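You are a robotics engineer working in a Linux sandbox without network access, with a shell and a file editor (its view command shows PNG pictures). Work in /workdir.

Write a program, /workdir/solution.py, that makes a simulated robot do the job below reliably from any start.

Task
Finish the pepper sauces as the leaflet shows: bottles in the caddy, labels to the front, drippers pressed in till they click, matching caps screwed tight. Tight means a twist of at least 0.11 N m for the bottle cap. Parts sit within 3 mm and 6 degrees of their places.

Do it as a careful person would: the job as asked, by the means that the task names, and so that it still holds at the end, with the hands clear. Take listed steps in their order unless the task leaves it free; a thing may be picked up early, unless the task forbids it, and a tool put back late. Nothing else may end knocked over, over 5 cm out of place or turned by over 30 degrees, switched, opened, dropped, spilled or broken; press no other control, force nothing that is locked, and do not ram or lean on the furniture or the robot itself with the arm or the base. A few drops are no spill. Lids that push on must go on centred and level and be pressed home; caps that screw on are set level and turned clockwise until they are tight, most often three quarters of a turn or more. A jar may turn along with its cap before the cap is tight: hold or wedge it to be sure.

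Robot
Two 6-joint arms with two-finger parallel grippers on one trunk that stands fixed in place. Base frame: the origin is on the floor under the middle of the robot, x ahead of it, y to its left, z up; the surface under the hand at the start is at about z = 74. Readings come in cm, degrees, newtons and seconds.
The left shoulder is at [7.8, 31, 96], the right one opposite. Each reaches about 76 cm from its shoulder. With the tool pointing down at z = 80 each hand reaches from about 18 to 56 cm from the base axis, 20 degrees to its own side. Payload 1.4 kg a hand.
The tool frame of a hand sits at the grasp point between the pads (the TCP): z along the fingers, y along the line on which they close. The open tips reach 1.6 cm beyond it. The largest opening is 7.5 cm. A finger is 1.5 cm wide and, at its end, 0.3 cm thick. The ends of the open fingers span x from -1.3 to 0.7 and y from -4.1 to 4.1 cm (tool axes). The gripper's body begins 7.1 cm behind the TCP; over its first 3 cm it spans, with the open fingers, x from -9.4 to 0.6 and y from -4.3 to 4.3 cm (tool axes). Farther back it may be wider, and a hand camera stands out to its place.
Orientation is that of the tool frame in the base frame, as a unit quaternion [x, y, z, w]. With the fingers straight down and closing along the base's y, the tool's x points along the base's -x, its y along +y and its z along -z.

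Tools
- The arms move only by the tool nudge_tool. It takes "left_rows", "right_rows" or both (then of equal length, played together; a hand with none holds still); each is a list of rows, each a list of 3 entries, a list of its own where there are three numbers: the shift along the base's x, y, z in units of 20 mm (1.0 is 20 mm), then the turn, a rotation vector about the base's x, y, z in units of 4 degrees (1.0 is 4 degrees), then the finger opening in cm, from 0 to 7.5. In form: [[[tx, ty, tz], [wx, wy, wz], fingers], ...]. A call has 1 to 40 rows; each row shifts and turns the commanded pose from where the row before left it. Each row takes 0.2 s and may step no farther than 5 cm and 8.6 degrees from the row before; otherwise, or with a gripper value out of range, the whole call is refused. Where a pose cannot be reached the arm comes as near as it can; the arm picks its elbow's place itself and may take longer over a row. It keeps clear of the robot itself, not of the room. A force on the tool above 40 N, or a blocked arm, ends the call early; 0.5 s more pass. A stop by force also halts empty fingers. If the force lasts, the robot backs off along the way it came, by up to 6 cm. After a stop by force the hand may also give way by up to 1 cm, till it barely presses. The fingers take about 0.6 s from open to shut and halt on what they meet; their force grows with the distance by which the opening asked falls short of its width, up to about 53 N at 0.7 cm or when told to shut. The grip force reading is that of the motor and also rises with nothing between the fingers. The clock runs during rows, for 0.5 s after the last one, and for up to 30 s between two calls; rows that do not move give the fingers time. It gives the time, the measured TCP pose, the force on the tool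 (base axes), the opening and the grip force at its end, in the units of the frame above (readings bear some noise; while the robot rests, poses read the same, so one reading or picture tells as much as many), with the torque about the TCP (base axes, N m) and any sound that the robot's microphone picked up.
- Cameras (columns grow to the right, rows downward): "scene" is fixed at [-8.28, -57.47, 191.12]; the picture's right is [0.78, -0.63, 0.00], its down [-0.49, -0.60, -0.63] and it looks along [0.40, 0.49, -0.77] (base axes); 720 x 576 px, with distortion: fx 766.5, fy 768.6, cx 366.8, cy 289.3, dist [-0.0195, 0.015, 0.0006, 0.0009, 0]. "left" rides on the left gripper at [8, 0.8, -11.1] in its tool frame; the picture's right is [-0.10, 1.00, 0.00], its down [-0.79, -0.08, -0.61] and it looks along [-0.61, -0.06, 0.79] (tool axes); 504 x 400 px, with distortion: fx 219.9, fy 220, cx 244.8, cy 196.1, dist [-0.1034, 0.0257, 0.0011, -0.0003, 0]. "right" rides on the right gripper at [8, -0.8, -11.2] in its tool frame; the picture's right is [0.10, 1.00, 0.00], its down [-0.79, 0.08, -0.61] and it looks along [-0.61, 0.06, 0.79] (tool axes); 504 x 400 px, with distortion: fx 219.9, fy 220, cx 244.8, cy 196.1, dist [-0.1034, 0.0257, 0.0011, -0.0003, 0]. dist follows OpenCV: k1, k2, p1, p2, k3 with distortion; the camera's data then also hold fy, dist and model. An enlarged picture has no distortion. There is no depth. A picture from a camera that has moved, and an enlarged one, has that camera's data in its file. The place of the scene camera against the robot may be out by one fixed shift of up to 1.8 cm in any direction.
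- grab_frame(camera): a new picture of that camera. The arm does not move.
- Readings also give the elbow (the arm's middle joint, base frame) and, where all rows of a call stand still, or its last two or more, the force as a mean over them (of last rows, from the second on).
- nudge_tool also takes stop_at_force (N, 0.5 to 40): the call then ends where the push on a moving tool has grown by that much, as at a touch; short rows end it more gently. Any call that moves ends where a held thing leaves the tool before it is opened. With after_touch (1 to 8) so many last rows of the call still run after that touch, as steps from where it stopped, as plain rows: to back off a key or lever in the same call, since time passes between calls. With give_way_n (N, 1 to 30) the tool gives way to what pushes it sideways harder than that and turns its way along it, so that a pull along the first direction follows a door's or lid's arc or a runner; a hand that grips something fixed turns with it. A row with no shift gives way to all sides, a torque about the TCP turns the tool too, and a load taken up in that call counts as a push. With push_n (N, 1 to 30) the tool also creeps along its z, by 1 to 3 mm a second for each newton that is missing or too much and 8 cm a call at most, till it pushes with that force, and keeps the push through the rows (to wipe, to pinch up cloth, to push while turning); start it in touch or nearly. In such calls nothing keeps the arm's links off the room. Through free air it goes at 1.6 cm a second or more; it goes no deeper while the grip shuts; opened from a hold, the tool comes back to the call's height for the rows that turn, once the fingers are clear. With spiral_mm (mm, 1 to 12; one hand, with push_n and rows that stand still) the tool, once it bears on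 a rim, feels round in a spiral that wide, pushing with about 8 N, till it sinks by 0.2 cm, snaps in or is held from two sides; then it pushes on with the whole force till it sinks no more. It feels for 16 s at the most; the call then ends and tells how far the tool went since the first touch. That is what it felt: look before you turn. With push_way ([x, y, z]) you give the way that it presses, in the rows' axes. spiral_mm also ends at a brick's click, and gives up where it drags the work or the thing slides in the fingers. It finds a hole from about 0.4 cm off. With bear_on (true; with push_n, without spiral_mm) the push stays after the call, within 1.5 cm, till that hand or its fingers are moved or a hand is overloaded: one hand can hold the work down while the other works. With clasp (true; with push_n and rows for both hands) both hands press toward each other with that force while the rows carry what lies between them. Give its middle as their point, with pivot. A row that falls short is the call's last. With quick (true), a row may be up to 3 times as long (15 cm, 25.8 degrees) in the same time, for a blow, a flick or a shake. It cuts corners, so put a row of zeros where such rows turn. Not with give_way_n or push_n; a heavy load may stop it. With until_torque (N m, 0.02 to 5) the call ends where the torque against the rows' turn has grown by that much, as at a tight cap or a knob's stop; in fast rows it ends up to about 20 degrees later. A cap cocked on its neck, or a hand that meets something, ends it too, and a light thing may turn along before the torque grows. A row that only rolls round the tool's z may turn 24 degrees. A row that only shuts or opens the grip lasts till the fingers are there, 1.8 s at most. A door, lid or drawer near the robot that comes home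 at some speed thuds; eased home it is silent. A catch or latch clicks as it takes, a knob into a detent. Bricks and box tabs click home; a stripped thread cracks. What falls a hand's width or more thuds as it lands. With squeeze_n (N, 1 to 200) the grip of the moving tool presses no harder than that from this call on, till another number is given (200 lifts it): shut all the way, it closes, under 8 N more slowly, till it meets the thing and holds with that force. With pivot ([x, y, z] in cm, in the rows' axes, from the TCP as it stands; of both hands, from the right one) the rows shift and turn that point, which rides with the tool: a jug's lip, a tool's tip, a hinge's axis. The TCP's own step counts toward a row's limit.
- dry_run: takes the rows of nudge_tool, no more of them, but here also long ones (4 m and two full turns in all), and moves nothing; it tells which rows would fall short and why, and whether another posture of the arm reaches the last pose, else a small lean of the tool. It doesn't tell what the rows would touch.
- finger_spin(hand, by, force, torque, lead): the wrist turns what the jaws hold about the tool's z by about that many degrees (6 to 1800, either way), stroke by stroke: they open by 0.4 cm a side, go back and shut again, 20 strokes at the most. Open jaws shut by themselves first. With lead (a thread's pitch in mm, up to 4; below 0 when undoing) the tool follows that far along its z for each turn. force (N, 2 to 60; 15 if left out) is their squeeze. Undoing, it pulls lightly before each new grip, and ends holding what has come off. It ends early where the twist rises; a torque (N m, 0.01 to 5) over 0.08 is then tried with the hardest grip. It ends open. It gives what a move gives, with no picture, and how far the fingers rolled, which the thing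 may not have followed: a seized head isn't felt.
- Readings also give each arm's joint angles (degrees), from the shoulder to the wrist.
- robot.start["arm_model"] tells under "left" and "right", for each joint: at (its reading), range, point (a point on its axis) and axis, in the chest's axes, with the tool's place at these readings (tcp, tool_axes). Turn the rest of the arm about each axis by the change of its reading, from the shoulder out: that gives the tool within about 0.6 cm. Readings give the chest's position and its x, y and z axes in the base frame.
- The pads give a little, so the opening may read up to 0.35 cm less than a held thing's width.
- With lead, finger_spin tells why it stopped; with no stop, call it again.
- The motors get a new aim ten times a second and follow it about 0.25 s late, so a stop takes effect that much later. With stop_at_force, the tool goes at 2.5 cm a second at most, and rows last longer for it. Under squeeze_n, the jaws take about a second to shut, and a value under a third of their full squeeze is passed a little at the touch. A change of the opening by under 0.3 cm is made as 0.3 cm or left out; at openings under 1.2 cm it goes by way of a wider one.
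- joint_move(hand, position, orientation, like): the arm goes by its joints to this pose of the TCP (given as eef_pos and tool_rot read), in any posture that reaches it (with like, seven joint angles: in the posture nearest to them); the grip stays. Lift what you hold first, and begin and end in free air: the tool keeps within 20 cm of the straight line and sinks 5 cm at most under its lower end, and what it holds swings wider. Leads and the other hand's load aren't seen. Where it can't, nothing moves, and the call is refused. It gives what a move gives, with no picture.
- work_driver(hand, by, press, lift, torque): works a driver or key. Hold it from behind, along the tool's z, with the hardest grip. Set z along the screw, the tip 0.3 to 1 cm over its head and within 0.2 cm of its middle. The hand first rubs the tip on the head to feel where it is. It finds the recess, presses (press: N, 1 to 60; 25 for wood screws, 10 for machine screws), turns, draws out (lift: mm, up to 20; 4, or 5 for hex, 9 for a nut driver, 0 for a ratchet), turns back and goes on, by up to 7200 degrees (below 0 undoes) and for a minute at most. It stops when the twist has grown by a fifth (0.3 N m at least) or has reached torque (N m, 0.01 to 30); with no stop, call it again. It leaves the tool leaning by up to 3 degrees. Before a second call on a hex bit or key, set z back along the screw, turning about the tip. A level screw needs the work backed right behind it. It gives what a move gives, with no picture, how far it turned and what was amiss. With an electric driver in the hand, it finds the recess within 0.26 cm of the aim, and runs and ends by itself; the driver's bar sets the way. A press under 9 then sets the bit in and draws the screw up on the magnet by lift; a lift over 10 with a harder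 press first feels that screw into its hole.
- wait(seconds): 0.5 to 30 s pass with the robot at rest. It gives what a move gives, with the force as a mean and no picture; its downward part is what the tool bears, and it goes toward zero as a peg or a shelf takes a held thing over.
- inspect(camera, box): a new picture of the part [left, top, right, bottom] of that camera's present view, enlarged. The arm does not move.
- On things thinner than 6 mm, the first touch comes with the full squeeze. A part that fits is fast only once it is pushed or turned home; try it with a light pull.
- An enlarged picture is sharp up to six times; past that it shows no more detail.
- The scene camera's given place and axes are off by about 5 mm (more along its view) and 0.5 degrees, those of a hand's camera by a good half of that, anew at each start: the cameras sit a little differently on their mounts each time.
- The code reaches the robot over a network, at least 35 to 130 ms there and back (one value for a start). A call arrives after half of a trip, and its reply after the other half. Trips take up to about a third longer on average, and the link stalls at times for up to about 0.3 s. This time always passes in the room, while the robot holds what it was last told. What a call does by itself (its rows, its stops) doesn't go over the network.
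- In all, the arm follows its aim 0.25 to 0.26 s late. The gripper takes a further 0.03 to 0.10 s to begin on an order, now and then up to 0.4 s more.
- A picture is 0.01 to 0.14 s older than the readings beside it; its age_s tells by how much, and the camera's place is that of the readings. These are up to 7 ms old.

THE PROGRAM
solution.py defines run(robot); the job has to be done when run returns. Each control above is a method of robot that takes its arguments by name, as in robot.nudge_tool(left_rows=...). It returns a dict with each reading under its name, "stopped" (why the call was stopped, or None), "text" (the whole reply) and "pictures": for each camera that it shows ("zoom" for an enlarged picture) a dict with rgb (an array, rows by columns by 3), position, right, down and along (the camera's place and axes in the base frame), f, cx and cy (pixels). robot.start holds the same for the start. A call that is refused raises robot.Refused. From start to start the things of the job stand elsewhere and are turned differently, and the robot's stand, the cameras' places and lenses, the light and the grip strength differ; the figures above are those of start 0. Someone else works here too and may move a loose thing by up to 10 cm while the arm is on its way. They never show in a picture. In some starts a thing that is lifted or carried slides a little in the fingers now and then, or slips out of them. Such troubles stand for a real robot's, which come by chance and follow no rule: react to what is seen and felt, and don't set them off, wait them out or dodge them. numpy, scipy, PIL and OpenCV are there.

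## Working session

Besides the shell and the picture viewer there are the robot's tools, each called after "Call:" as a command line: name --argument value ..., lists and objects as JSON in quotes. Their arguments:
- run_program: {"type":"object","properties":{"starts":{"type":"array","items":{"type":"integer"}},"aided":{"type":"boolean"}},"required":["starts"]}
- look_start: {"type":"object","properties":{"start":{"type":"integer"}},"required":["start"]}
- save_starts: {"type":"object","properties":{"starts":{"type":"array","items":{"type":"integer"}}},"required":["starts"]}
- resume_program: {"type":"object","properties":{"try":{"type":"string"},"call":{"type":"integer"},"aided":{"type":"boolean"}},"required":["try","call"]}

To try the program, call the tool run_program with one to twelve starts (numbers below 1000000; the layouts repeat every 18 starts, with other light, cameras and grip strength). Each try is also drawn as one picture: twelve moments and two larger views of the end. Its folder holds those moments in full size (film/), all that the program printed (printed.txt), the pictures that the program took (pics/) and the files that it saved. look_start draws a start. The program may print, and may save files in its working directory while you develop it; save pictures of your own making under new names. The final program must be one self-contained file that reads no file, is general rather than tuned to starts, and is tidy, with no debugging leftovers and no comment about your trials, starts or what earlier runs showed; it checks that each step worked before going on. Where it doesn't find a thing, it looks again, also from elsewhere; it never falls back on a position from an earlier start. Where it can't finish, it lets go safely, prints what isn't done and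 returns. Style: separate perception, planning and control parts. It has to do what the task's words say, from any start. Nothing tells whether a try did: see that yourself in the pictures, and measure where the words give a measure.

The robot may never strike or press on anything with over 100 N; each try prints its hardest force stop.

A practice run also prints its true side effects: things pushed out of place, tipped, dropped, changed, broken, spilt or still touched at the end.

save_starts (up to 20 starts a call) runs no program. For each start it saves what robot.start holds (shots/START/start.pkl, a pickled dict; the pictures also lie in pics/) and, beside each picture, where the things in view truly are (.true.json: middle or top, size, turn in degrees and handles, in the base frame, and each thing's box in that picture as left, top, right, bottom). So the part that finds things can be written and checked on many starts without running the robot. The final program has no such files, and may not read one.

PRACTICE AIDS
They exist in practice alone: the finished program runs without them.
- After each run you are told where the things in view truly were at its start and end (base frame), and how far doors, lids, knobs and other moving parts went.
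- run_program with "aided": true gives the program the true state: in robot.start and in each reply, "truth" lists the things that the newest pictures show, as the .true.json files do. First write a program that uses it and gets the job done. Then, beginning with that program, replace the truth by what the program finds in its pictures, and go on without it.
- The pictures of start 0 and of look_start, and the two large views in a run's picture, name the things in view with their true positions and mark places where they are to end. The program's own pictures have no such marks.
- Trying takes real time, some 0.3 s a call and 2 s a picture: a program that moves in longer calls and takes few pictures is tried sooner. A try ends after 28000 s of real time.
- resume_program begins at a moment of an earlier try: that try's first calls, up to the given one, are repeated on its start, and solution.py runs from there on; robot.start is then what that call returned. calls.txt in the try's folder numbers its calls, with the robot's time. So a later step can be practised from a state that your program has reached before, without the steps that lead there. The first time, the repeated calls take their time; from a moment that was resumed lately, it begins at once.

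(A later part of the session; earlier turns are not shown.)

```bash
cd /workdir/dev; cat src/d_control.py src/e_looking.py
```

```text
# ======================================================================================
# Control: moving the soft arms, and their cameras
# ======================================================================================

FRICTION = np.array([0.4, 1.0, 0.85, 0.62, 0.5, 0.52])  # degrees that an aim leads before a joint follows
SLIP = np.array([0.15, 0.25, 0.3, 0.2, 0.18, 0.2])      # how unevenly it follows then
STIFFNESS = np.array([80, 80, 80, 10, 10, 10])          # N m for each radian that a joint yields


class Trouble(Exception):
    """A step did not come off."""


class Moved(Trouble):
    """A thing is not where it was."""

    def __init__(self, thing):
        super().__init__(f"the {thing.name} is not where it was")
        self.thing = thing


class Arm:
    """One arm. Its readings are off by a lean and a shift that it learns from what its camera sees."""

    def __init__(self, robot, side):
        start = robot.start
        self.robot, self.side = robot, side
        chest = pose(start["chest position"], np.array(start["chest axes"]).T)
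        self.kinematics = Kinematics(start["arm_model"][side], chest)
        self.joints, self.lead = self.kinematics.rest, np.zeros(6)
        self.error, self.doubt = np.zeros(6), np.diag([2.5, 2.5, 3.0, 1.0, 1.0, 0.8]) ** 2
        self.opening, self.load, self.snapped = OPEN, None, False
        self.outward = 1 if side == "left" else -1
        self.parking = hand_pose([27, 30 * self.outward, 102], 0, 6)
        self.take(start)
        picture = start["pictures"][side]
        self.given_mount = self.mount = inv(self.kinematics.tool) @ camera_pose(picture)
        self.lens = picture["f"], np.array([picture["cx"], picture["cy"]]), np.array(picture["rgb"].shape[1::-1])
        self.wood = wood_colour(View(picture, camera_pose(picture)))
        self.calibrated = False

    # ---- readings ----

    def take(self, reply):
        side = self.side
        self.width, self.stopped = reply[side + "_grip_width"], reply["stopped"]
        self.listen(reply)
        self.note_pose(pose(reply[side + "_eef_pos"], Rotation.from_quat(reply[side + "_tool_rot"]).as_matrix()),
                       np.array(reply[side + "_joint angles"])[JOINTS])
        self.force = np.array(reply[side + "_force"])
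        self.twist = reply[side + "_torque"][2]     # N m against a turn that is clockwise from above

    def listen(self, reply):
        heard = [line for line in reply["text"].splitlines() if "heard" in line]
        self.snapped |= any("snap" in line or "click" in line for line in heard)

    def note_pose(self, read, seed):
        joints = self.kinematics.inverse(read, seed)
        joints = seed if np.isnan(joints).any() else joints
        self.lead = self.lead - (joints - self.joints)
        self.read, self.joints = read, joints

    def lean_terms(self, tool):
        """The tool's turn for each of the errors: about the arm's radius, across it, and in roll."""
        radial = about_z(self.kinematics.radial(apply(tool, [-4.5, 0, -16])))
        return np.concatenate([radial[..., :2], tool[..., :3, 2:3]], -1)

    def corrected(self, tool, sign=1):
        lean = turn(sign * self.lean_terms(tool) @ self.error[:3])
        return pose(place_of(tool) + sign * self.error[3:], lean @ tool[..., :3, :3])

    @property
    def pose(self):
        return self.corrected(self.read)

    @property
    def lean_doubt(self):
        return np.sqrt(np.diag(self.doubt)[:2].max())

    @property
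    def holding(self):
        return self.load is not None and self.width > GRIPS[self.load.shape].width - 0.7

    def solve(self, target, slack=0.002):
        return self.kinematics.inverse(self.corrected(target, -1), slack=slack)

    def balls(self, joints):
        """The tool's pose, and balls (x, y, z, radius) that cover the camera, the wrist and the forearm."""
        tool, _, points = self.kinematics.forward(joints)
        tool = self.corrected(tool)
        forearm = np.moveaxis(np.linspace(points[..., 2, :], points[..., 3, :], 5), 0, -2)
        middles = np.concatenate([apply(tool, [[8.7, 0, -12], [3, 0, -12], [-4.4, 0, -12]]), points[..., 4:5, :], forearm], -2)
        radii = np.broadcast_to([3.2, 2, 5, 5.3, 5, 5, 5, 5, 5], middles.shape[:-1])
        return tool, np.concatenate([middles, radii[..., None]], -1)

    def learn(self, fit, place, doubt):
        """Refine the errors from a thing that truly stands upright at `place`, give or take `doubt` sideways.
        Gives its pose anew."""
        in_hand = inv(self.pose) @ fit.frame
        terms, lever = self.lean_terms(self.read), place_of(fit.frame - self.pose)
        rows = np.block([[terms[:2], np.zeros((2, 3))], [np.radians(np.cross(terms.T, lever)).T, np.eye(3)]])
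        seen = np.r_[np.degrees(np.cross(fit.frame[:3, 2], UP))[:2], place - place_of(fit.frame)]
        noise = np.diag((np.r_[0.4, 0.4, doubt, doubt, 0.15] + 2 * fit.spread[[3, 4, 0, 1, 2]]) ** 2)
        self.doubt = self.doubt + np.diag([0.3, 0.3, 0.05, 0.15, 0.15, 0.12]) ** 2
        gain = self.doubt @ rows.T @ inv(rows @ self.doubt @ rows.T + noise)
        self.error, self.doubt = self.error + gain @ seen, self.doubt - gain @ rows @ self.doubt
        return self.pose @ in_hand

    # ---- pictures ----

    def view(self, points=None, border=1.0):
        """A picture enlarged round the points, with the hand's own parts marked as blind."""
        f, centre, size = self.lens
        low, high = np.zeros(2), size * [1.0, 0.8]
        if points is not None:
            local = apply(inv(self.pose @ self.mount), points)
            depth = np.maximum(local[:, 2:], 3.0)
            pixels, pad = f * local[:, :2] / depth + centre, f * border / depth
            half = np.maximum(((pixels + pad).max(0) - (pixels - pad).min(0)) / 2, 30)
            middle = ((pixels + pad).max(0) + (pixels - pad).min(0)) / 2
            half = np.minimum(half, size / 2)
            middle = np.clip(middle, half, size - half)
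            low, high = middle - half, middle + half
        reply = self.robot.inspect(camera=self.side, box=np.r_[low, high].tolist())
        picture = reply["pictures"]["zoom"]
        self.listen(reply)
        self.note_pose(camera_pose(picture) @ inv(self.given_mount), self.joints)
        view = View(picture, self.pose @ self.mount, self.wood)
        grow = 2 * int(view.f * (0.004 if self.calibrated else 0.025) + 2) + 1
        view.blind = cv2.dilate(view.silhouette(hand_shape(round(self.width, 1)), self.pose), np.ones((grow, grow), np.uint8))
        return view

    def calibrate(self):
        """Find where the camera truly sits on the hand, from the tips of the open fingers."""
        in_hand = [[0.52, sign * (self.width / 2 + 0.13), FINGERTIP] for sign in (-1, 1)]
        view = self.view(apply(self.pose, in_hand), 1.5)
        tips = apply(self.pose, in_hand)
        rays = fingertip_rays(view, tips)
        if rays is not None:
            across = [np.eye(3) - np.outer(ray, ray) / (ray @ ray) for ray in rays]
            eye = np.linalg.solve(sum(across), sum(a @ tip for a, tip in zip(across, tips)))
            miss = norm(across[0] @ (eye - tips[0]))
            place = apply(inv(self.pose), eye)
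            if miss < 0.08 and norm(place - self.given_mount[:3, 3]) < 1.2:
                self.mount, self.calibrated = pose(place, self.mount[:3, :3]), True
        return self.calibrated

    # ---- moves ----

    def send(self, aims, sense=None, still=3, **options):
        """Lead the joints through the aims, one row each. `sense` tells which way the joints then
        run through free air: what they lag beyond their friction is sag, and is made up for from then on."""
        start = self.joints
        poses = self.kinematics.forward(np.array([start + self.lead, *aims]))[0]
        rows = []
        for a, b in zip(poses, poses[1:]):
            shift, spin = b[:3, 3] - a[:3, 3], turn_of(b @ inv(a))
            parts = int(max(norm(shift) / 4.9, norm(spin) / 8.5)) + 1
            rows += [[(shift / parts / 2).tolist(), (spin / parts / 4).tolist(), self.opening]] * parts
        rows += [[[0, 0, 0], [0, 0, 0], self.opening]] * still
        if aims:
            self.lead = aims[-1] - start
        for first in range(0, len(rows), 40):
            self.take(self.robot.nudge_tool(**{self.side + "_rows": rows[first:first + 40]}, **options))
            if self.stopped:
                self.lead = np.zeros(6)
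                if "stop_at_force" not in options or "left the tool" in self.stopped:
                    raise Trouble(f"the {self.side} arm was stopped: {self.stopped}")
                return False
        if sense is not None:
            moved = (sense != 0) & (np.abs(self.joints - start) > 0.3)
            self.lead = np.clip(self.lead + 0.6 * moved * (sense * FRICTION - self.lead), -1.7 * FRICTION, 1.7 * FRICTION)
        return True

    def follow(self, path, free=True, **options):
        """Go through joint positions, each aim leading by the friction that its joint has to overcome."""
        aims, last, sense, run = [], self.joints, np.clip(self.lead / FRICTION, -0.6, 0.6), np.zeros(6)
        for joints in path:
            step = np.where(np.abs(joints - last) > SLIP, joints - last, 0)
            run = np.where(step * run < 0, step, run + step)
            sense, last = np.where(step != 0, np.sign(step), sense), last + step
            aims.append(last + sense * FRICTION)
        aims[-1] = aims[-1] + (path[-1] - last) * (run != 0)
        return self.send(aims, np.sign(run) * (np.abs(run) > 0.8) if free else None, **options)

    def run(self, tools, **options):
        path = self.solve(tools, 0.8)
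        if np.isnan(path).any():
            raise Trouble(f"a pose is out of the {self.side} arm's reach")
        return self.follow(path, **options)

    def line(self, target, step=2.5, **options):
        """Go straight to a pose, with gentle ends."""
        return self.run(self.kinematics.straight(self.pose, target, step), **options)

    def miss(self, target, point):
        """How far a point riding on the tool, and the tool's turn, are from their target."""
        return np.r_[apply(target, point) - apply(self.pose, point), turn_of(target @ inv(self.pose))]

    def jacobian(self, point):
        jacobian = self.kinematics.forward(self.joints)[1]
        jacobian[:3] += np.radians(np.cross(jacobian[3:].T, self.pose[:3, :3] @ point)).T
        return jacobian

    def jog(self, step, free=True, **options):
        """Move some joints a little; the others are eased, so that no jolt shakes them loose."""
        sense = np.sign(step)
        urge = np.maximum(FRICTION + np.abs(step), np.minimum(self.lead * sense, 1.7 * FRICTION) + np.maximum(np.abs(step), 0.2))
        aim = self.joints + np.where(step == 0, np.clip(self.lead, -0.3 * FRICTION, 0.3 * FRICTION), sense * urge)
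        count = int(np.abs(step).max() / 0.6) + 1
        first = aim - step * (1 - 1 / count)
        aims = [first + (aim - first) * k / max(count - 1, 1) for k in range(count)]
        return self.send(aims, sense if free else None, **options)

    def trim(self, target, point, weights, free):
        """One fine step, by as few joints as will do, for each of them sticks and slips."""
        jacobian, wanted = weights @ self.jacobian(point), weights @ self.miss(target, point)
        choices = []
        for used in itertools.product((False, True), repeat=6):
            step, used = np.zeros(6), np.array(used)
            step[used] = np.linalg.lstsq(jacobian[:, used], wanted, rcond=None)[0]
            if used.any():
                choices.append((norm(jacobian @ step - wanted) ** 2 + norm(jacobian * SLIP * used) ** 2, step))
        self.jog(min(choices, key=lambda choice: choice[0])[1], free)

    def settle(self, target, point=(0, 0, 0), across=0.08, height=0.25, tries=8, free=True, way=-UP):
        """Trim till the readings put the point within `height` of its level, and within `across` of the line that
        runs through its target along `way`. Tells whether they do."""
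        weights = np.diag([1, 1, across / height, 0.045, 0.045, 0.045])
        weights[:2, 2] = way[:2]
        for left in range(tries, -1, -1):
            miss = self.miss(target, point)
            if norm((weights @ miss)[:2]) < across and abs(miss[2]) < height and norm(miss[3:]) < 2.0:
                return True
            if left == 0 or norm(miss[:3]) > 3 or norm(miss[3:]) > 12:
                break
            self.trim(target, point, weights, free)
        return False

    def reach(self, target, point=(0, 0, 0), **tolerances):
        """Go slowly to a pose that is near, and settle there."""
        miss = self.miss(target, point)
        if (norm(miss[:3]) > 0.6 or norm(miss[3:]) > 4) and not self.line(target, 1.0, stop_at_force=25):
            raise Trouble(f"the {self.side} hand has met something")
        return self.settle(target, point, **tolerances)

    def arc(self, point):
        """Where a point riding on the tool goes for each cm that the shoulder alone lowers it."""
        way = self.jacobian(point)[:3, SHOULDER]
        return way / -way[2]

    def dip(self, depth, point):
        """The step of the shoulder that lowers a point. With the other joints at rest, its path is a sure one."""
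        return np.eye(6)[SHOULDER] * -depth / self.jacobian(point)[2, SHOULDER]

    def sink(self, depth, point):
        """Lower gently by the shoulder, till that depth is made good or something holds the tool up."""
        goal = self.pose[2, 3] - depth
        self.jog(self.dip(min(depth, 0.6), point), free=False)
        for _ in range(9):
            before = self.pose[2, 3]
            if before > goal + 0.1:
                self.send([self.joints + self.lead + self.dip(min(0.55, before - goal + 0.1), point)])
            if self.pose[2, 3] <= goal + 0.1 or (before - self.pose[2, 3] < 0.15 and self.force[2] > 6.5) or self.force[2] > 12:
                break

    def give(self, force, point):
        """How far the joints yield while a point riding on the tool exerts a force."""
        return np.degrees(np.degrees(force @ self.jacobian(point)[:3]) / 100 / STIFFNESS)

    def press(self, point):
        """Press straight down, harder and harder, till something clicks. Each joint is led by just what it yields,
        so that the hand neither tips nor strays."""
        start = self.joints
        for force in range(6, 31, 3):
            if not self.snapped and self.force[2] < 32:
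                self.send([start + self.give(-force * UP, point)], still=2)
        return self.snapped

    def push(self, tools):
        """Push something light along with the fingertips, a step at a time. Each aim makes up for what the joints
        yielded before, so that the tips keep their height."""
        path, way = self.solve(tools, 0.5), place_of(tools[1] - tools[0])
        lead = self.give(5 * way / norm(way) + UP, FINGERTIP * UP)
        for joints in path[~np.isnan(path.cumsum(0)[:, 0])]:
            if not self.send([joints + lead], still=2, stop_at_force=20) or norm(self.force) > 20:
                raise Trouble(f"the {self.side} hand cannot push any farther")
            lead += 0.6 * (joints - self.joints)

    def sweep(self, tools, idle=None, limit=np.inf):
        """Turn the hand through poses a few at a time, and one by one while it meets resistance, till the twist is
        `limit` beyond the idle readings. Gives the poses at which it halted, and the twists there."""
        steps, twists = [0], [0.0]
        while steps[-1] < len(tools) - 1 and twists[-1] < limit:
            step = min(steps[-1] + (1 if twists[-1] > limit / 3 else 3), len(tools) - 1)
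            self.run(tools[steps[-1] + 1:step + 1], free=False)
            steps.append(step)
            twists.append(self.twist - (0 if idle is None else idle[step]))
        return steps[1:], twists[1:]

    def relax(self):
        """Take the aim back to where the arm is, so that it does not lunge when the fingers let go."""
        self.send([self.joints])

    def grip(self, opening, squeeze=None):
        self.opening = float(opening)
        self.send([], still=4, **({} if squeeze is None else {"squeeze_n": squeeze}))
        return self.width


STANDS = (((27, 30, 102), 0, 6), ((30, 14, 102), 0, 18), ((30, 30, 102), 0, 28), ((36, 20, 104), -25, 25),
          ((26, 8, 102), 30, 15), ((32, 32, 104), 20, 20))      # for the left hand: place, heading and tilt


class Crew:
    """Both arms with their cameras. One arm works at a time, while the other is parked."""

    def __init__(self, robot):
        self.arms = [Arm(robot, "left"), Arm(robot, "right")]
        self.scene = Scene()
        self.space = Space(self.scene, self.arms)
        self.planner = Planner(self.scene, self.space, self.arms)

    # ---- getting about ----

    def park(self, arm):
        if norm(place_of(arm.pose - arm.parking)) > 3:
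            self.travel(arm, arm.parking)

    def travel(self, arm, target):
        path = self.space.way(arm, target)
        if path is None:
            raise Trouble(f"the {arm.side} arm has no clear way")
        arm.follow(path)

    def move(self, arm, target):
        self.park(self.arms[arm is self.arms[0]])
        self.travel(arm, target)

    # ---- measuring ----

    def measure(self, arm, thing, reaches, guess=None, yaws=(-20, 0, 20)):
        """Fit a loose thing round where it is believed to be, reaching farther while the fit is poor.
        Tells whether it is there."""
        scene, guess, found = self.scene, thing.pose if guess is None else guess, []
        for rider in scene.things:
            if rider.seated and rider.base is thing:
                rider.local = rider.seat

        def examine(frame, reach):
            view = arm.view(apply(frame, thing.shape.corners), reach + 1)
            return scene.examine(view, thing, frame, reach, yaws if thing.period and reach > 2 else (0,), arm.lean_doubt), view

        for reach in reaches:
            fit, view = examine(guess, reach)
            if reach > 2 and fit.score > 0.45 and not (reach < 5 and fit.sure):
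                fit, view = examine(fit.frame, 0.6)
            found.append((fit, view))
            if fit.sure:
                break
        fit, view = max(found, key=lambda one: one[0].merit() - 0.01 * apart(one[0].frame, guess))
        frame = fit.frame
        if not (fit.sure or fit.score > 0.55 and fit.share > 0.55 and fit.count > 30) or tilt_of(frame) > 12:
            return False
        leeway = (0.08 if fit.sure else 0.04) * norm(place_of(frame) - view.eye) + 3 * np.sqrt(arm.doubt[5, 5])
        if abs(frame[2, 3] - TABLE) > leeway:
            return False
        if (not thing.known or apart(frame, guess) > 5) and (fit.share < 0.68 or not scene.stands_free(view, thing, frame)):
            return False
        stayed = thing.known and apart(frame, thing.pose) < 3.5
        if thing.shape is BOTTLE and not (stayed and abs(wrap(yaw_of(frame) - yaw_of(thing.pose))) < 25):
            thing.faces[:] = 0
        place = place_of(upright(place_of(thing.pose if stayed else frame)))
        thing.put(levelled(arm.learn(fit, place, thing.doubt if stayed else 99), thing.shape.middle))
        thing.doubt = 0.3 + 0.03 * norm(place - arm.pose[:3, 3]) + np.sqrt(arm.doubt[3, 3])
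        view.frame = arm.pose @ arm.mount
        if thing.period and thing is not scene.rest:
            scene.read_faces(view, thing)
        return True

    def close_up(self, arm, thing, view=None):
        """Refine the pose of a thing that is held, or close before the hand. Tells whether it is there."""
        view = view or arm.view(apply(thing.pose, thing.shape.corners), 1)
        fit = self.scene.track_held(view, thing, arm.pose) if thing.carrier is arm else self.scene.track_standing(view, thing)
        if fit.share < 0.45 or (thing.seated and apart(fit.frame, thing.carrier.pose @ thing.seat) > 0.9):
            return False
        thing.put(fit.frame, thing.carrier)
        return True

    # ---- searching ----

    def scan(self, arm, before=None):
        """Look for the missing things in a wide view from where the hand is."""
        view = arm.view()
        for thing in self.scene.missing():
            view.frame = arm.pose @ arm.mount
            for seed in seeds(view, thing, [other for other in self.scene.things if other.known]):
                if before is not None:
                    seed = seed @ spun(yaw_of(before) - thing.period / 2)
                if self.measure(arm, thing, [5 if thing.period < 180 else 8], seed, range(0, thing.period, 15)):
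                    break

    def search(self, before=None):
        """Look from one stand after another till nothing is missing."""
        scene = self.scene
        for stands in (STANDS[:3], STANDS[3:]):
            for arm in self.arms:
                for place, heading, tilt in stands:
                    if scene.missing():
                        self.move(arm, hand_pose(np.multiply(place, [1, arm.outward, 1]), heading * arm.outward, tilt))
                        self.calibrate(arm)
                        self.scan(arm, before)
        if scene.missing():
            raise Trouble("not found: " + ", ".join(thing.name for thing in scene.missing()))
        self.space.fence()

    def calibrate(self, arm):
        if not arm.calibrated and arm.width > 7:
            arm.calibrate()

    def look(self, arm, thing, radius=0.6):
        """Measure a loose thing. If it is not where it was, the step has to start over."""
        before = thing.pose
        if not self.measure(arm, thing, [reach for reach in (0.6, 3, 11) if reach >= radius]):
            raise Moved(thing)
        if apart(before, thing.pose) > 4.5:
            self.space.fence()
            raise Trouble(f"the {thing.name} has been moved")

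    def find_again(self, thing):
        before, faces = thing.pose, thing.faces.copy()
        thing.forget()
        self.scan(min(self.arms, key=lambda arm: apart(arm.pose, before)), before)
        self.search(before)
        if thing is self.scene.caddy:
            thing.faces = faces

    def visit(self, thing, faces=False, tried=()):
        """Look at a thing from a good point of view; gives the arm that did."""
        views = [(*self.planner.vantage(arm, thing, faces, tried), arm) for arm in self.arms]
        cost, tool, arm = min(views, key=lambda view: view[0] + apart(view[2].pose, thing.pose) / 20)
        if not np.isfinite(cost):
            raise Trouble(f"no view of the {thing.name}")
        if arm.load is None:
            arm.opening = OPEN
        self.move(arm, tool)
        self.calibrate(arm)
        self.look(arm, thing.base, 3)
        return arm

    def read_front(self, thing):
        """Look at a bottle or at the caddy from further sides, to make out which is its front. Tells whether that is clear."""
        tried = []
        while thing.front is None and len(tried) < 4:
            arm = self.visit(thing, True, tried)
            tried.append(place_of(arm.pose @ arm.mount))
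        if thing.front is None and (thing.faces.max() < -0.5 or thing.faces.max() > 0.5):
            thing.faces[:] = 0
        return thing.front is not None

    def survey(self):
        """Find all the parts and the table's near edge."""
        scene = self.scene
        for arm in self.arms:
            self.travel(arm, arm.parking)
        for arm in self.arms:
            self.calibrate(arm)
        self.search()
        for thing in (*scene.bottles.values(), scene.rest, *scene.caps.values(), scene.caddy):
            arm = self.visit(thing)
        nearest = min(apply(thing.pose, thing.shape.foot)[:, 0].min() for thing in scene.loose())
        self.move(arm, hand_pose([30, 10 * arm.outward, 102], 0, 10))
        scene.near_edge = table_edge(arm.view(), nearest - 1)
        self.space.taken = self.space.taken[:0]
        self.space.fence()
        if not self.read_front(scene.caddy):
            raise Trouble("the front of the caddy cannot be made out")
```

```bash
cd /workdir/dev; cat src/a_geometry.py src/b_scene.py
```

```text
"""Finish the pepper sauce set: bottles into the caddy, drippers pressed in, caps screwed tight.

Lengths are in cm and angles in degrees. A pose is a 4 x 4 matrix in the base frame.
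The file has five parts: geometry, perception, planning, control and the job itself.
"""
import contextlib
import functools
import itertools

import cv2
import numpy as np
from numpy.linalg import inv, norm
from scipy.ndimage import gaussian_filter1d
from scipy.spatial.transform import Rotation

# ======================================================================================
# Geometry: poses and the shapes of the parts and of the hand
# ======================================================================================

TABLE = 74.0
UP = np.array([0.0, 0.0, 1.0])
COLOURS = ("green", "yellow", "red")    # left to right, as on the leaflet and the caddy's strip
POCKET_PITCH, POCKET_FLOOR, CADDY_TOP = 7.5, 1.0, 4.0
BOTTLE_TOP, CAP_TOP, REST_TOP, REST_PITCH = 11.8, 3.5, 1.6, 5.0
CAP_LOOSE, CAP_TIGHT = BOTTLE_TOP - 0.65, BOTTLE_TOP - 1.25     # where a cap's rim stands on its bottle
PLUG, FLANGE, SPOUT = 0.81, 0.93, 1.75  # a dripper's frame lies on the underside of its flange
FINGERTIP, OPEN = 1.6, 7.5


def turn(vector):
    """The rotation matrix of a rotation vector. Like the helpers below, it also takes stacks."""
    vector = np.array(vector, float)
    return Rotation.from_rotvec(vector.reshape(-1, 3), degrees=True).as_matrix().reshape(*vector.shape, 3)


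def turn_of(frame):
    matrix = frame[..., :3, :3]
    return Rotation.from_matrix(matrix.reshape(-1, 3, 3)).as_rotvec(degrees=True).reshape(matrix.shape[:-1])


def about_z(angle):
    return turn(np.multiply.outer(angle, UP))


def spun(angle):
    return pose(rotation=about_z(angle))


def pose(position=(0, 0, 0), rotation=np.eye(3)):
    result = np.zeros((*np.broadcast_shapes(np.shape(position)[:-1], rotation.shape[:-2]), 4, 4))
    result[..., :3, :3], result[..., :3, 3], result[..., 3, 3] = rotation, position, 1
    return result


def place_of(frame):
    return frame[..., :3, 3]


def upright(place, yaw=0.0, z=TABLE):
    return pose(np.asarray(place, float)[..., :2] @ np.eye(2, 3) + z * UP, about_z(yaw))


def apply(frame, points):
    offset = place_of(frame) if np.ndim(points) == 1 or frame.ndim == 2 else place_of(frame)[..., None, :]
    return np.asarray(points, float) @ frame[..., :3, :3].swapaxes(-1, -2) + offset


def shifted(frame, shift):
    return pose(shift) @ frame


def wrap(angle, period=360.0):
    return (angle + period / 2) % period - period / 2


def bearing(vector):
    return np.degrees(np.arctan2(vector[..., 1], vector[..., 0]))


def yaw_of(frame):
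    return bearing(frame[..., :3, 0])


def tilt_of(frame):
    """How far a frame's z leans from the vertical, whether it points up or down."""
    return np.degrees(np.arccos(np.minimum(np.abs(frame[..., 2, 2]), 1)))


def levelled(frame, point):
    """The upright pose with the same turn about z that leaves one point of the frame where it is."""
    return pose(apply(frame, point), about_z(yaw_of(frame))) @ pose(-np.asarray(point, float))


def apart(a, b):
    return norm(a[..., :2, 3] - b[..., :2, 3], axis=-1)


def misfit(a, b):
    """How far two upright poses are apart, or turned against each other, as a share of what counts as out of place."""
    return np.maximum(apart(a, b) / 5, np.abs(wrap(yaw_of(a) - yaw_of(b))) / 30)


def glide(start, end, shares):
    """Poses at some shares of the way from one upright pose to another."""
    shares = np.asarray(shares, float)
    return shifted(start @ spun(shares * wrap(yaw_of(end) - yaw_of(start))), np.multiply.outer(shares, place_of(end - start)))


def grid(*axes):
    return np.stack(np.meshgrid(*axes, indexing="ij"), -1).reshape(-1, len(axes)).astype(float)


def hand_pose(position, heading, tilt=0.0):
    """The fingers point down, then swing forward by `tilt`; the camera trails the heading."""
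    return pose(position, about_z(heading) @ turn(np.multiply.outer(tilt, [0, -1, 0])) @ np.diag([-1.0, 1.0, -1.0]))


def heading_of(hand):
    return bearing(hand[..., :3, 1]) - 90.0


class Loft:
    """A solid through level sections, each a rounded rectangle.

    A section is (z, half length, half width, corner radius, mark[, x, y]). Its mark tells how its
    rim shows in a picture: 1 as a crease, 0 only in silhouette, -1 not dependably.
    """

    def __init__(self, sections, at=(0, 0), hole=False, glass=False):
        table = np.array([(*row, 0, 0)[:7] for row in sections], float)
        table[:, 5:] += at
        self.table, self.hole, self.glass, self.sharp = table, hole, glass, table[:, 3].max() == 0
        count = 1 if self.sharp else 9
        angles = np.concatenate([np.linspace(0, np.pi / 2, count) + k * np.pi / 2 for k in range(4)])
        signs = np.repeat([[1, 1], [-1, 1], [-1, -1], [1, -1]], count, 0)
        outward = np.c_[np.cos(angles), np.sin(angles)]
        self.rings = np.array([np.c_[signs * [a - r + 1e-4, b - r + 1e-4] + r * outward + [x, y],
                                     np.full(len(angles), z)] for z, a, b, r, _, x, y in table])
        self.next = np.roll(self.rings, -1, 1)
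        self.normals = np.cross(self.next[1:] - self.rings[:-1], self.rings[1:] - self.next[:-1])

    def depth(self, points):
        """How far points lie inside the solid; negative outside."""
        z, table = points[..., 2], self.table
        a, b, r, x, y = (np.interp(z, table[:, 0], table[:, k]) for k in (1, 2, 3, 5, 6))
        dx, dy = np.abs(points[..., 0] - x) - a + r, np.abs(points[..., 1] - y) - b + r
        side = r - np.hypot(np.maximum(dx, 0), np.maximum(dy, 0)) - np.minimum(np.maximum(dx, dy), 0)
        return np.minimum(side, np.minimum(z - table[0, 0], table[-1, 0] - z + self.hole))

    def cloud(self, spacing=1.5):
        """Points that fill a sharp loft, or lie round the rims of a round one."""
        if not self.sharp:
            return self.rings[:, ::4].reshape(-1, 3)
        table, points = self.table, []
        for z in np.linspace(table[0, 0], table[-1, 0], int(np.ptp(table[:, 0]) / spacing) + 2):
            a, b, x, y = (np.interp(z, table[:, 0], table[:, k]) for k in (1, 2, 5, 6))
            points.append(grid(*(np.linspace(m - h, m + h, int(2 * h / spacing) + 2) for m, h in ((x, a), (y, b))), [z]))
        return np.vstack(points)

    def edges(self, eye):
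        """Starts and ends of the silhouette and crease segments, seen from `eye`."""
        facing = np.einsum("ijk,ijk->ij", self.normals, eye - self.rings[:-1]) > 0
        row = np.ones((1, facing.shape[1]), bool)
        faces = np.vstack([row & (eye[2] < self.table[0, 0]), facing, row & (eye[2] > self.table[-1, 0])])
        mark = self.table[:, 4:5]
        rim = ((faces[:-1] != faces[1:]) & (mark >= 0)) | ((faces[:-1] | faces[1:]) & (mark > 0))
        before = np.roll(facing, 1, 1)
        side = (facing | before) if self.sharp else (facing != before)
        if self.hole:
            rim, side = row & (mark > 0), side & False
        return (np.vstack([self.rings[rim], self.rings[:-1][side]]),
                np.vstack([self.next[rim], self.rings[1:][side]]))


class Shape:
    """A union of lofts, less the lofts that are holes."""

    def __init__(self, *lofts):
        self.lofts = lofts
        self.solids = [loft for loft in lofts if not loft.hole]
        self.corners = np.vstack([loft.rings.reshape(-1, 3) for loft in self.solids])
        self.middle = (self.corners.min(0) + self.corners.max(0)) / 2
        self.bottom = self.corners[:, 2].min() * UP
        self.radius = norm(self.corners - self.middle, axis=1).max()
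        self.cloud = np.vstack([loft.cloud() for loft in self.solids])
        rim = lofts[0].rings[0][::1 if lofts[0].sharp else 4]
        self.foot = np.linspace(rim, np.roll(rim, 1, 0), 12 if lofts[0].sharp else 2, endpoint=False).reshape(-1, 3)

    def depth(self, points):
        depth = np.max([loft.depth(points) for loft in self.solids], 0)
        for loft in self.lofts:
            if loft.hole:
                depth = np.minimum(depth, -loft.depth(points))
        return depth

    def edges(self, eye):
        starts, ends = zip(*(loft.edges(eye) for loft in self.lofts))
        return np.vstack(starts), np.vstack(ends)


def circle(z, radius, mark=0):
    return z, radius, radius, radius, mark


def dripper_head(z=0.0):
    return (Loft([circle(z, 0.99), circle(z + FLANGE, 1.0, 1), circle(z + 1.09, 0.51)]),
            Loft([circle(z + 1.09, 0.51, -1), circle(z + SPOUT, 0.305, 1)]),
            Loft([circle(z + SPOUT - 0.2, 0.12), circle(z + SPOUT, 0.12, 1)], hole=True))


@functools.lru_cache(64)
def hand_shape(opening):
    """The two fingers and the gripper's body, in the tool frame."""
    profile = ((-7.5, -9.4, 2.2), (-5.2, -6.0, 2.2), (-3.0, -3.5, 1.3), (-1.3, -2.2, 0.6), (1.6, -0.35, 0.25))
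    fingers = [Loft([(z, (0.58 - back) / 2, thick / 2, 0, 0, (0.58 + back) / 2, sign * (opening + thick) / 2)
                     for z, back, thick in profile]) for sign in (-1, 1)]
    return Shape(*fingers, Loft([(-11.0, 5.0, 5.6, 0, 0, -4.4, 0), (-6.0, 4.1, 5.6, 0, 0, -3.5, 0)]))


CADDY = Shape(Loft([(0, 11.8, 4.0, 0, -1), (CADDY_TOP, 11.8, 4.0, 0, 1)]),
              *(Loft([(POCKET_FLOOR, 2.07, 2.07, 0, 0), (3.77, 2.07, 2.07, 0, 1), (CADDY_TOP, 2.25, 2.25, 0, 1)],
                     (k * POCKET_PITCH, 0), hole=True) for k in (-1, 0, 1)))
NECK = Shape(Loft([circle(9.0, 1.095, -1), circle(10.41, 1.107, -1)]),
             Loft([circle(10.41, 1.107, 1), circle(11.735, 1.113, 1), circle(BOTTLE_TOP, 1.075)], glass=True),
             Loft([circle(11.0, 0.647), circle(11.75, 0.647, 1), circle(BOTTLE_TOP, 0.9)], hole=True))
BOTTLE = Shape(Loft([(0, 1.97, 1.97, 0.5, 0), (7.8, 1.97, 1.97, 0.5, 0), (9.48, 0.79, 0.79, 0.17, -1)]), *NECK.lofts)
CAP = Shape(Loft([circle(0, 1.495), circle(3.33, 1.495, 1), circle(CAP_TOP, 1.35, 1)]))
DRIPPER_HEAD = Shape(*dripper_head())
DRIPPER = Shape(*dripper_head(), Loft([circle(-PLUG, 0.507), circle(-0.65, 0.64), circle(0, 0.64, -1)]))
PLUGGED = Shape(*BOTTLE.solids, *dripper_head(BOTTLE_TOP))
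REST = Shape(Loft([(0, 7.5, 2.0, 0, -1), (REST_TOP, 7.5, 2.0, 0, 1)]))


class Thing:
    """A part of the job. It rides on its carrier, which is another part or an arm, or lies loose."""

    def __init__(self, name, shape, colour, period=0):
        self.name, self.shape, self.colour = name, shape, colour
        self.period = period        # the turn after which its shape looks the same; 0 if it is round
        self.faces = np.zeros(360 // (period or 360))   # evidence for each side being the front
        self.carrier = self.local = self.seat = None
        self.turned = 0.0           # how far a cap has been screwed on
        self.doubt = 0.0            # how far off its place may be

    @property
    def known(self):
        return self.local is not None and (not self.seated or self.carrier.known)

    @property
    def seated(self):
        return isinstance(self.carrier, Thing)

    @property
    def base(self):
        """The thing at the bottom of its stack."""
        return self.carrier.base if self.seated else self

    @property
    def pose(self):
        return self.local if self.carrier is None else self.carrier.pose @ self.local

    def put(self, frame, carrier=None):
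        self.carrier, self.local = carrier, frame if carrier is None else inv(carrier.pose) @ frame

    def sit(self, carrier, seat):
        self.carrier, self.local, self.seat = carrier, seat, seat

    def forget(self):
        self.carrier = self.local = None
        self.faces[:] = 0

    def rides_on(self, other):
        return self.carrier is other or (self.seated and self.carrier.rides_on(other))

    @property
    def front(self):
        """The turn from its pose to the one that has its label or strip toward -y, or None while in doubt."""
        order = np.argsort(self.faces)
        best, second = self.faces[order[-1]], self.faces[order[-2]]
        if best - second > 0.5 and (best > 0.5 or second < -0.5):
            return spun(order[-1] * self.period)
        return None


def seeds(view, thing, known):
    """Places at which the picture shows a large enough patch of the thing's colour with table round it,
    and none of the known things."""
    mask, wood = np.uint8(view.mask(thing.colour) & (view.blind == 0)), view.mask("wood")
    for other in known:
        if other.colour == thing.colour:
            mask[cv2.dilate(view.silhouette(other.shape, other.pose), np.ones((5, 5))) > 0] = 0
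    mask = cv2.morphologyEx(cv2.morphologyEx(mask, cv2.MORPH_OPEN, np.ones((2, 2))), cv2.MORPH_CLOSE, np.ones((5, 5)))
    count, labels, stats, middles = cv2.connectedComponentsWithStats(mask)
    found = []
    for label in range(1, count):
        frame, area = upright(view.on_level(middles[label], TABLE + thing.shape.middle[2])), stats[label, cv2.CC_STAT_AREA]
        if area > 15 and 15 < frame[0, 3] < 80 and abs(frame[1, 3]) < 65:
            share = area / max(view.silhouette(thing.shape, frame, glass=0).sum(), 1)
            near, far = (cv2.dilate(np.uint8(labels == label), np.ones((size, size))) for size in (5, 13))
            if 0.2 < share < 3 and wood[far > near].mean() > 0.25:
                found.append((abs(np.log(share / 0.8)), frame))
    return [frame for _, frame in sorted(found, key=lambda seed: seed[0])[:3]]


def share_of(view, mask, points, others=()):
    """The share of the points that lie on the mask, of those in plain sight, and the share in plain sight."""
    values, seen = view.lookup(mask, points)[0], view.in_sight(points, others)
    return values[seen].sum() / max(seen.sum(), 1), seen.mean()


def coverage(view, thing, frame, others):
    """How well a thing's colour fills its outline, but for labels and the like, and keeps within it; at most 1.
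    A thing that is mostly hidden gets the benefit of the doubt where it is known to be."""
    inside, mask = view.silhouette(thing.shape, frame, glass=0), view.mask(thing.colour)
    distance = norm(apply(frame, thing.shape.middle) - view.eye)
    band = np.ones((2 * int(0.8 * view.f / max(distance, 8)) + 1,) * 2)
    around = (cv2.dilate(inside, band) > inside) & (view.blind == 0)
    for other in others:
        around &= view.silhouette(*other) == 0
    shown = (inside > 0) & ~view.hidden(thing.shape, frame, others)
    if shown.sum() < 0.2 * inside.sum() + 20:
        return 0.5 if thing.known and apart(frame, thing.pose) < 1.5 else 0.0
    return min(mask[shown].mean() / (0.7 if thing.period else 0.9), 1) - mask[around].sum() / (around.sum() + 1)


class Scene:
    """Where the parts are, as last seen."""

    def __init__(self):
        self.caddy, self.rest = Thing("caddy", CADDY, "brown", 180), Thing("dripper rest", REST, "brown", 180)
        self.bottles = {colour: Thing(colour + " bottle", BOTTLE, colour, 90) for colour in COLOURS}
        self.caps = {colour: Thing(colour + " cap", CAP, colour) for colour in COLOURS}
        self.drippers = [Thing("dripper", DRIPPER, "white") for _ in COLOURS]
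        self.things = [self.caddy, *self.bottles.values(), self.rest, *self.drippers, *self.caps.values()]
        for slot, dripper in enumerate(self.drippers, -1):
            dripper.sit(self.rest, pose([slot * REST_PITCH, 0, REST_TOP]))
        self.near_edge = 60.0

    def loose(self):
        return [thing for thing in self.things if thing.known and thing.carrier is None]

    def missing(self):
        return [thing for thing in self.things if thing.local is None]

    def riders(self, carrier):
        return [thing for thing in self.things if thing.carrier is carrier]

    def pocket(self, colour):
        """Where a bottle belongs in the caddy's frame, with its label toward the caddy's strip; None till the label is found."""
        place, front = pose([(COLOURS.index(colour) - 1) * POCKET_PITCH, 0, POCKET_FLOOR]), self.bottles[colour].front
        return None if front is None else self.caddy.front @ place @ inv(front)

    def around(self, thing, frame):
        """The shapes and poses of what may hide a thing that stands at `frame`."""
        nearby = [(other.shape, other.pose) for other in self.things
                  if other is not thing and other.known and not other.rides_on(thing)]
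        riding = [(rider.shape, frame @ rider.local) for rider in self.riders(thing)]
        riding += [(top.shape, frame @ rider.local @ top.local) for rider in self.riders(thing) for top in self.riders(rider)]
        return riding + [(shape, at) for shape, at in nearby if apart(at, frame) < shape.radius + thing.shape.radius + 14]

    def gap(self, shape, frame, ignore=()):
        """How far a shape at each of some upright poses stays from the loose things."""
        points = np.vstack([apply(other.pose, other.shape.cloud) for other in self.loose() if other not in ignore])
        out = np.abs(apply(inv(frame), points)[..., :2]) - shape.foot[:, :2].max(0)
        return norm(np.maximum(out, 0), axis=-1).min(-1)

    def examine(self, view, thing, guess, radius, yaws, lean):
        """The best fit of an upright thing near a guess, for a camera whose lean is in doubt by `lean`.
        Its `score` tells how well its colour fills its outline."""
        shape, mask = thing.shape, view.mask(thing.colour)
        shift = max(1.0, np.radians(lean) * norm(place_of(guess) - view.eye))
        slack = np.array([shift, shift, shift, lean + 1.5, lean + 1.5, 6 if thing.period else 0.1])

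        def fitted(frame, outline=None):
            fit = fit_edges(view, shape, frame, slack, self.around(thing, frame), outline)
            fit.score = coverage(view, thing, fit.frame, self.around(thing, fit.frame))
            return fit

        trials = [match_mask(view, shape, guess @ spun(yaw), mask, radius, self.around(thing, guess)) for yaw in yaws]
        fits = [fitted(frame, mask) for frame, score in sorted(trials, key=lambda trial: -trial[1])[:3] if score > 0.1]
        best = max(fits, key=Fit.merit, default=Fit(guess))
        if thing.known and radius < 5 and not best.sure:
            best = max(best, fitted(match_edges(view, shape, guess, 1.5, 1.0, self.around(thing, guess))), key=Fit.merit)
        start = levelled(best.frame if radius > 2 else guess, shape.middle)
        for yaw in (0, -10, 10, -20, 20)[:5 if shape is BOTTLE else 1]:
            if best.score > 0.4 and (best.share < 0.86 or yaw == 0):
                frame = match_edges(view, shape, start @ spun(yaw), 1.0, 1.0, self.around(thing, start))
                best = max(best, fitted(frame), key=Fit.merit)
        if shape is CADDY and best.score > 0.4:
            others = self.around(thing, best.frame)
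            for frame in (match_edges(view, shape, best.frame, 2.5, 2.5, others), match_pockets(view, best.frame, others)):
                best = max(best, fitted(frame), key=Fit.merit)
        return best

    def track_held(self, view, thing, hand):
        """The best fit of a held thing, which may have slid between the pads and pivoted about them."""
        others = [other for other in self.around(thing, thing.pose) if other[0] is not REST]
        best = Fit(thing.pose)
        for radius, pivot in itertools.product((0.9, 2.5), (0, 4, -4, 9, -9, 15, -15, 23, -23, 32, -32)):
            if best.share > (0.88 if radius < 1 and abs(pivot) < 20 else 0.7):
                break
            start = hand @ pose(rotation=turn([0, pivot, 0])) @ thing.local
            guess = match_edges(view, thing.shape, start, radius, radius / 2, others)
            fit = fit_edges(view, thing.shape, guess, np.array([0.4, 0.12, 0.4, 1, 3, 1]), others, axes=hand)
            if fit.share > best.share + 0.04:
                best = fit
        return best

    def track_standing(self, view, thing):
        """The best fit of a thing that stands close before the hand. Of a bottle with a dripper in it
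        little shows but faint glass, so that is kept to the height that its pocket gives it."""
        others = [other for other in self.around(thing, thing.pose) if other[0] is not REST]
        if not any(rider.shape is DRIPPER for rider in self.riders(thing)):
            shape = DRIPPER_HEAD if thing.shape is DRIPPER else thing.shape
            guess = match_edges(view, shape, thing.pose, 0.9, 0.5, others)
            return fit_edges(view, shape, guess, np.array([0.3, 0.3, 0.3, 0.5, 0.5, 1]), others)
        others = [other for other in others if other[0] is not DRIPPER or apart(other[1], thing.pose) > 2]
        guess = match_edges(view, PLUGGED, thing.pose, 0.9, 0.25, others)
        neck, level = (apply(frame, BOTTLE_TOP * UP) for frame in (guess, thing.carrier.pose @ thing.seat))
        guess = shifted(guess, view.on_level(view.project(neck), level[2]) - neck)
        return fit_edges(view, PLUGGED, guess, np.array([0.3, 0.3, 0.03, 0.5, 0.5, 1]), others)

    def stands_free(self, view, thing, frame):
        """Whether the table shows round the foot of a thing, as it does not round a drawing or a part of another."""
        ring = thing.shape.foot * (1 + 1.2 / np.abs(thing.shape.foot).max(0).clip(0.1))
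        wood, seen = share_of(view, view.mask("wood"), apply(frame, ring), [(thing.shape, frame), *self.around(thing, frame)])
        middle = apply(frame, thing.shape.middle)
        inside = [other.shape.solids[0].depth(apply(inv(other.pose), middle) * [1, 1, 0] + UP) > -1
                  for other in self.loose() if other is not thing]
        return wood > 0.45 and seen > 0.1 and not any(inside)

    def face_points(self, thing, side):
        """Where a bottle's label or the caddy's strip would be if this side were its front, and the way it faces."""
        patch = grid(np.linspace(-10, 10, 30), [-4], [1.8, 2.5, 3.2]) if thing is self.caddy else grid(
            np.linspace(-1.1, 1.1, 7), [-2], np.linspace(4.3, 7.2, 9))
        frame = thing.pose @ spun(side * thing.period)
        return apply(frame, patch), -frame[:3, 1]

    def read_faces(self, view, thing):
        """Add what a picture shows of a bottle's label or of the caddy's strip."""
        others = self.around(thing, thing.pose)
        for side in range(len(thing.faces)):
            points, normal = self.face_points(thing, side)
            toward = view.eye - points.mean(0)
            if normal @ toward > 0.2 * norm(toward):
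                paper, seen = share_of(view, view.mask("paper"), points, others)
                plain = share_of(view, view.mask(thing.colour), points, others)[0]
                thing.faces[side] += (seen > 0.4) * seen * (int(paper > 0.4) - int(paper < 0.15 and plain > 0.4))
```

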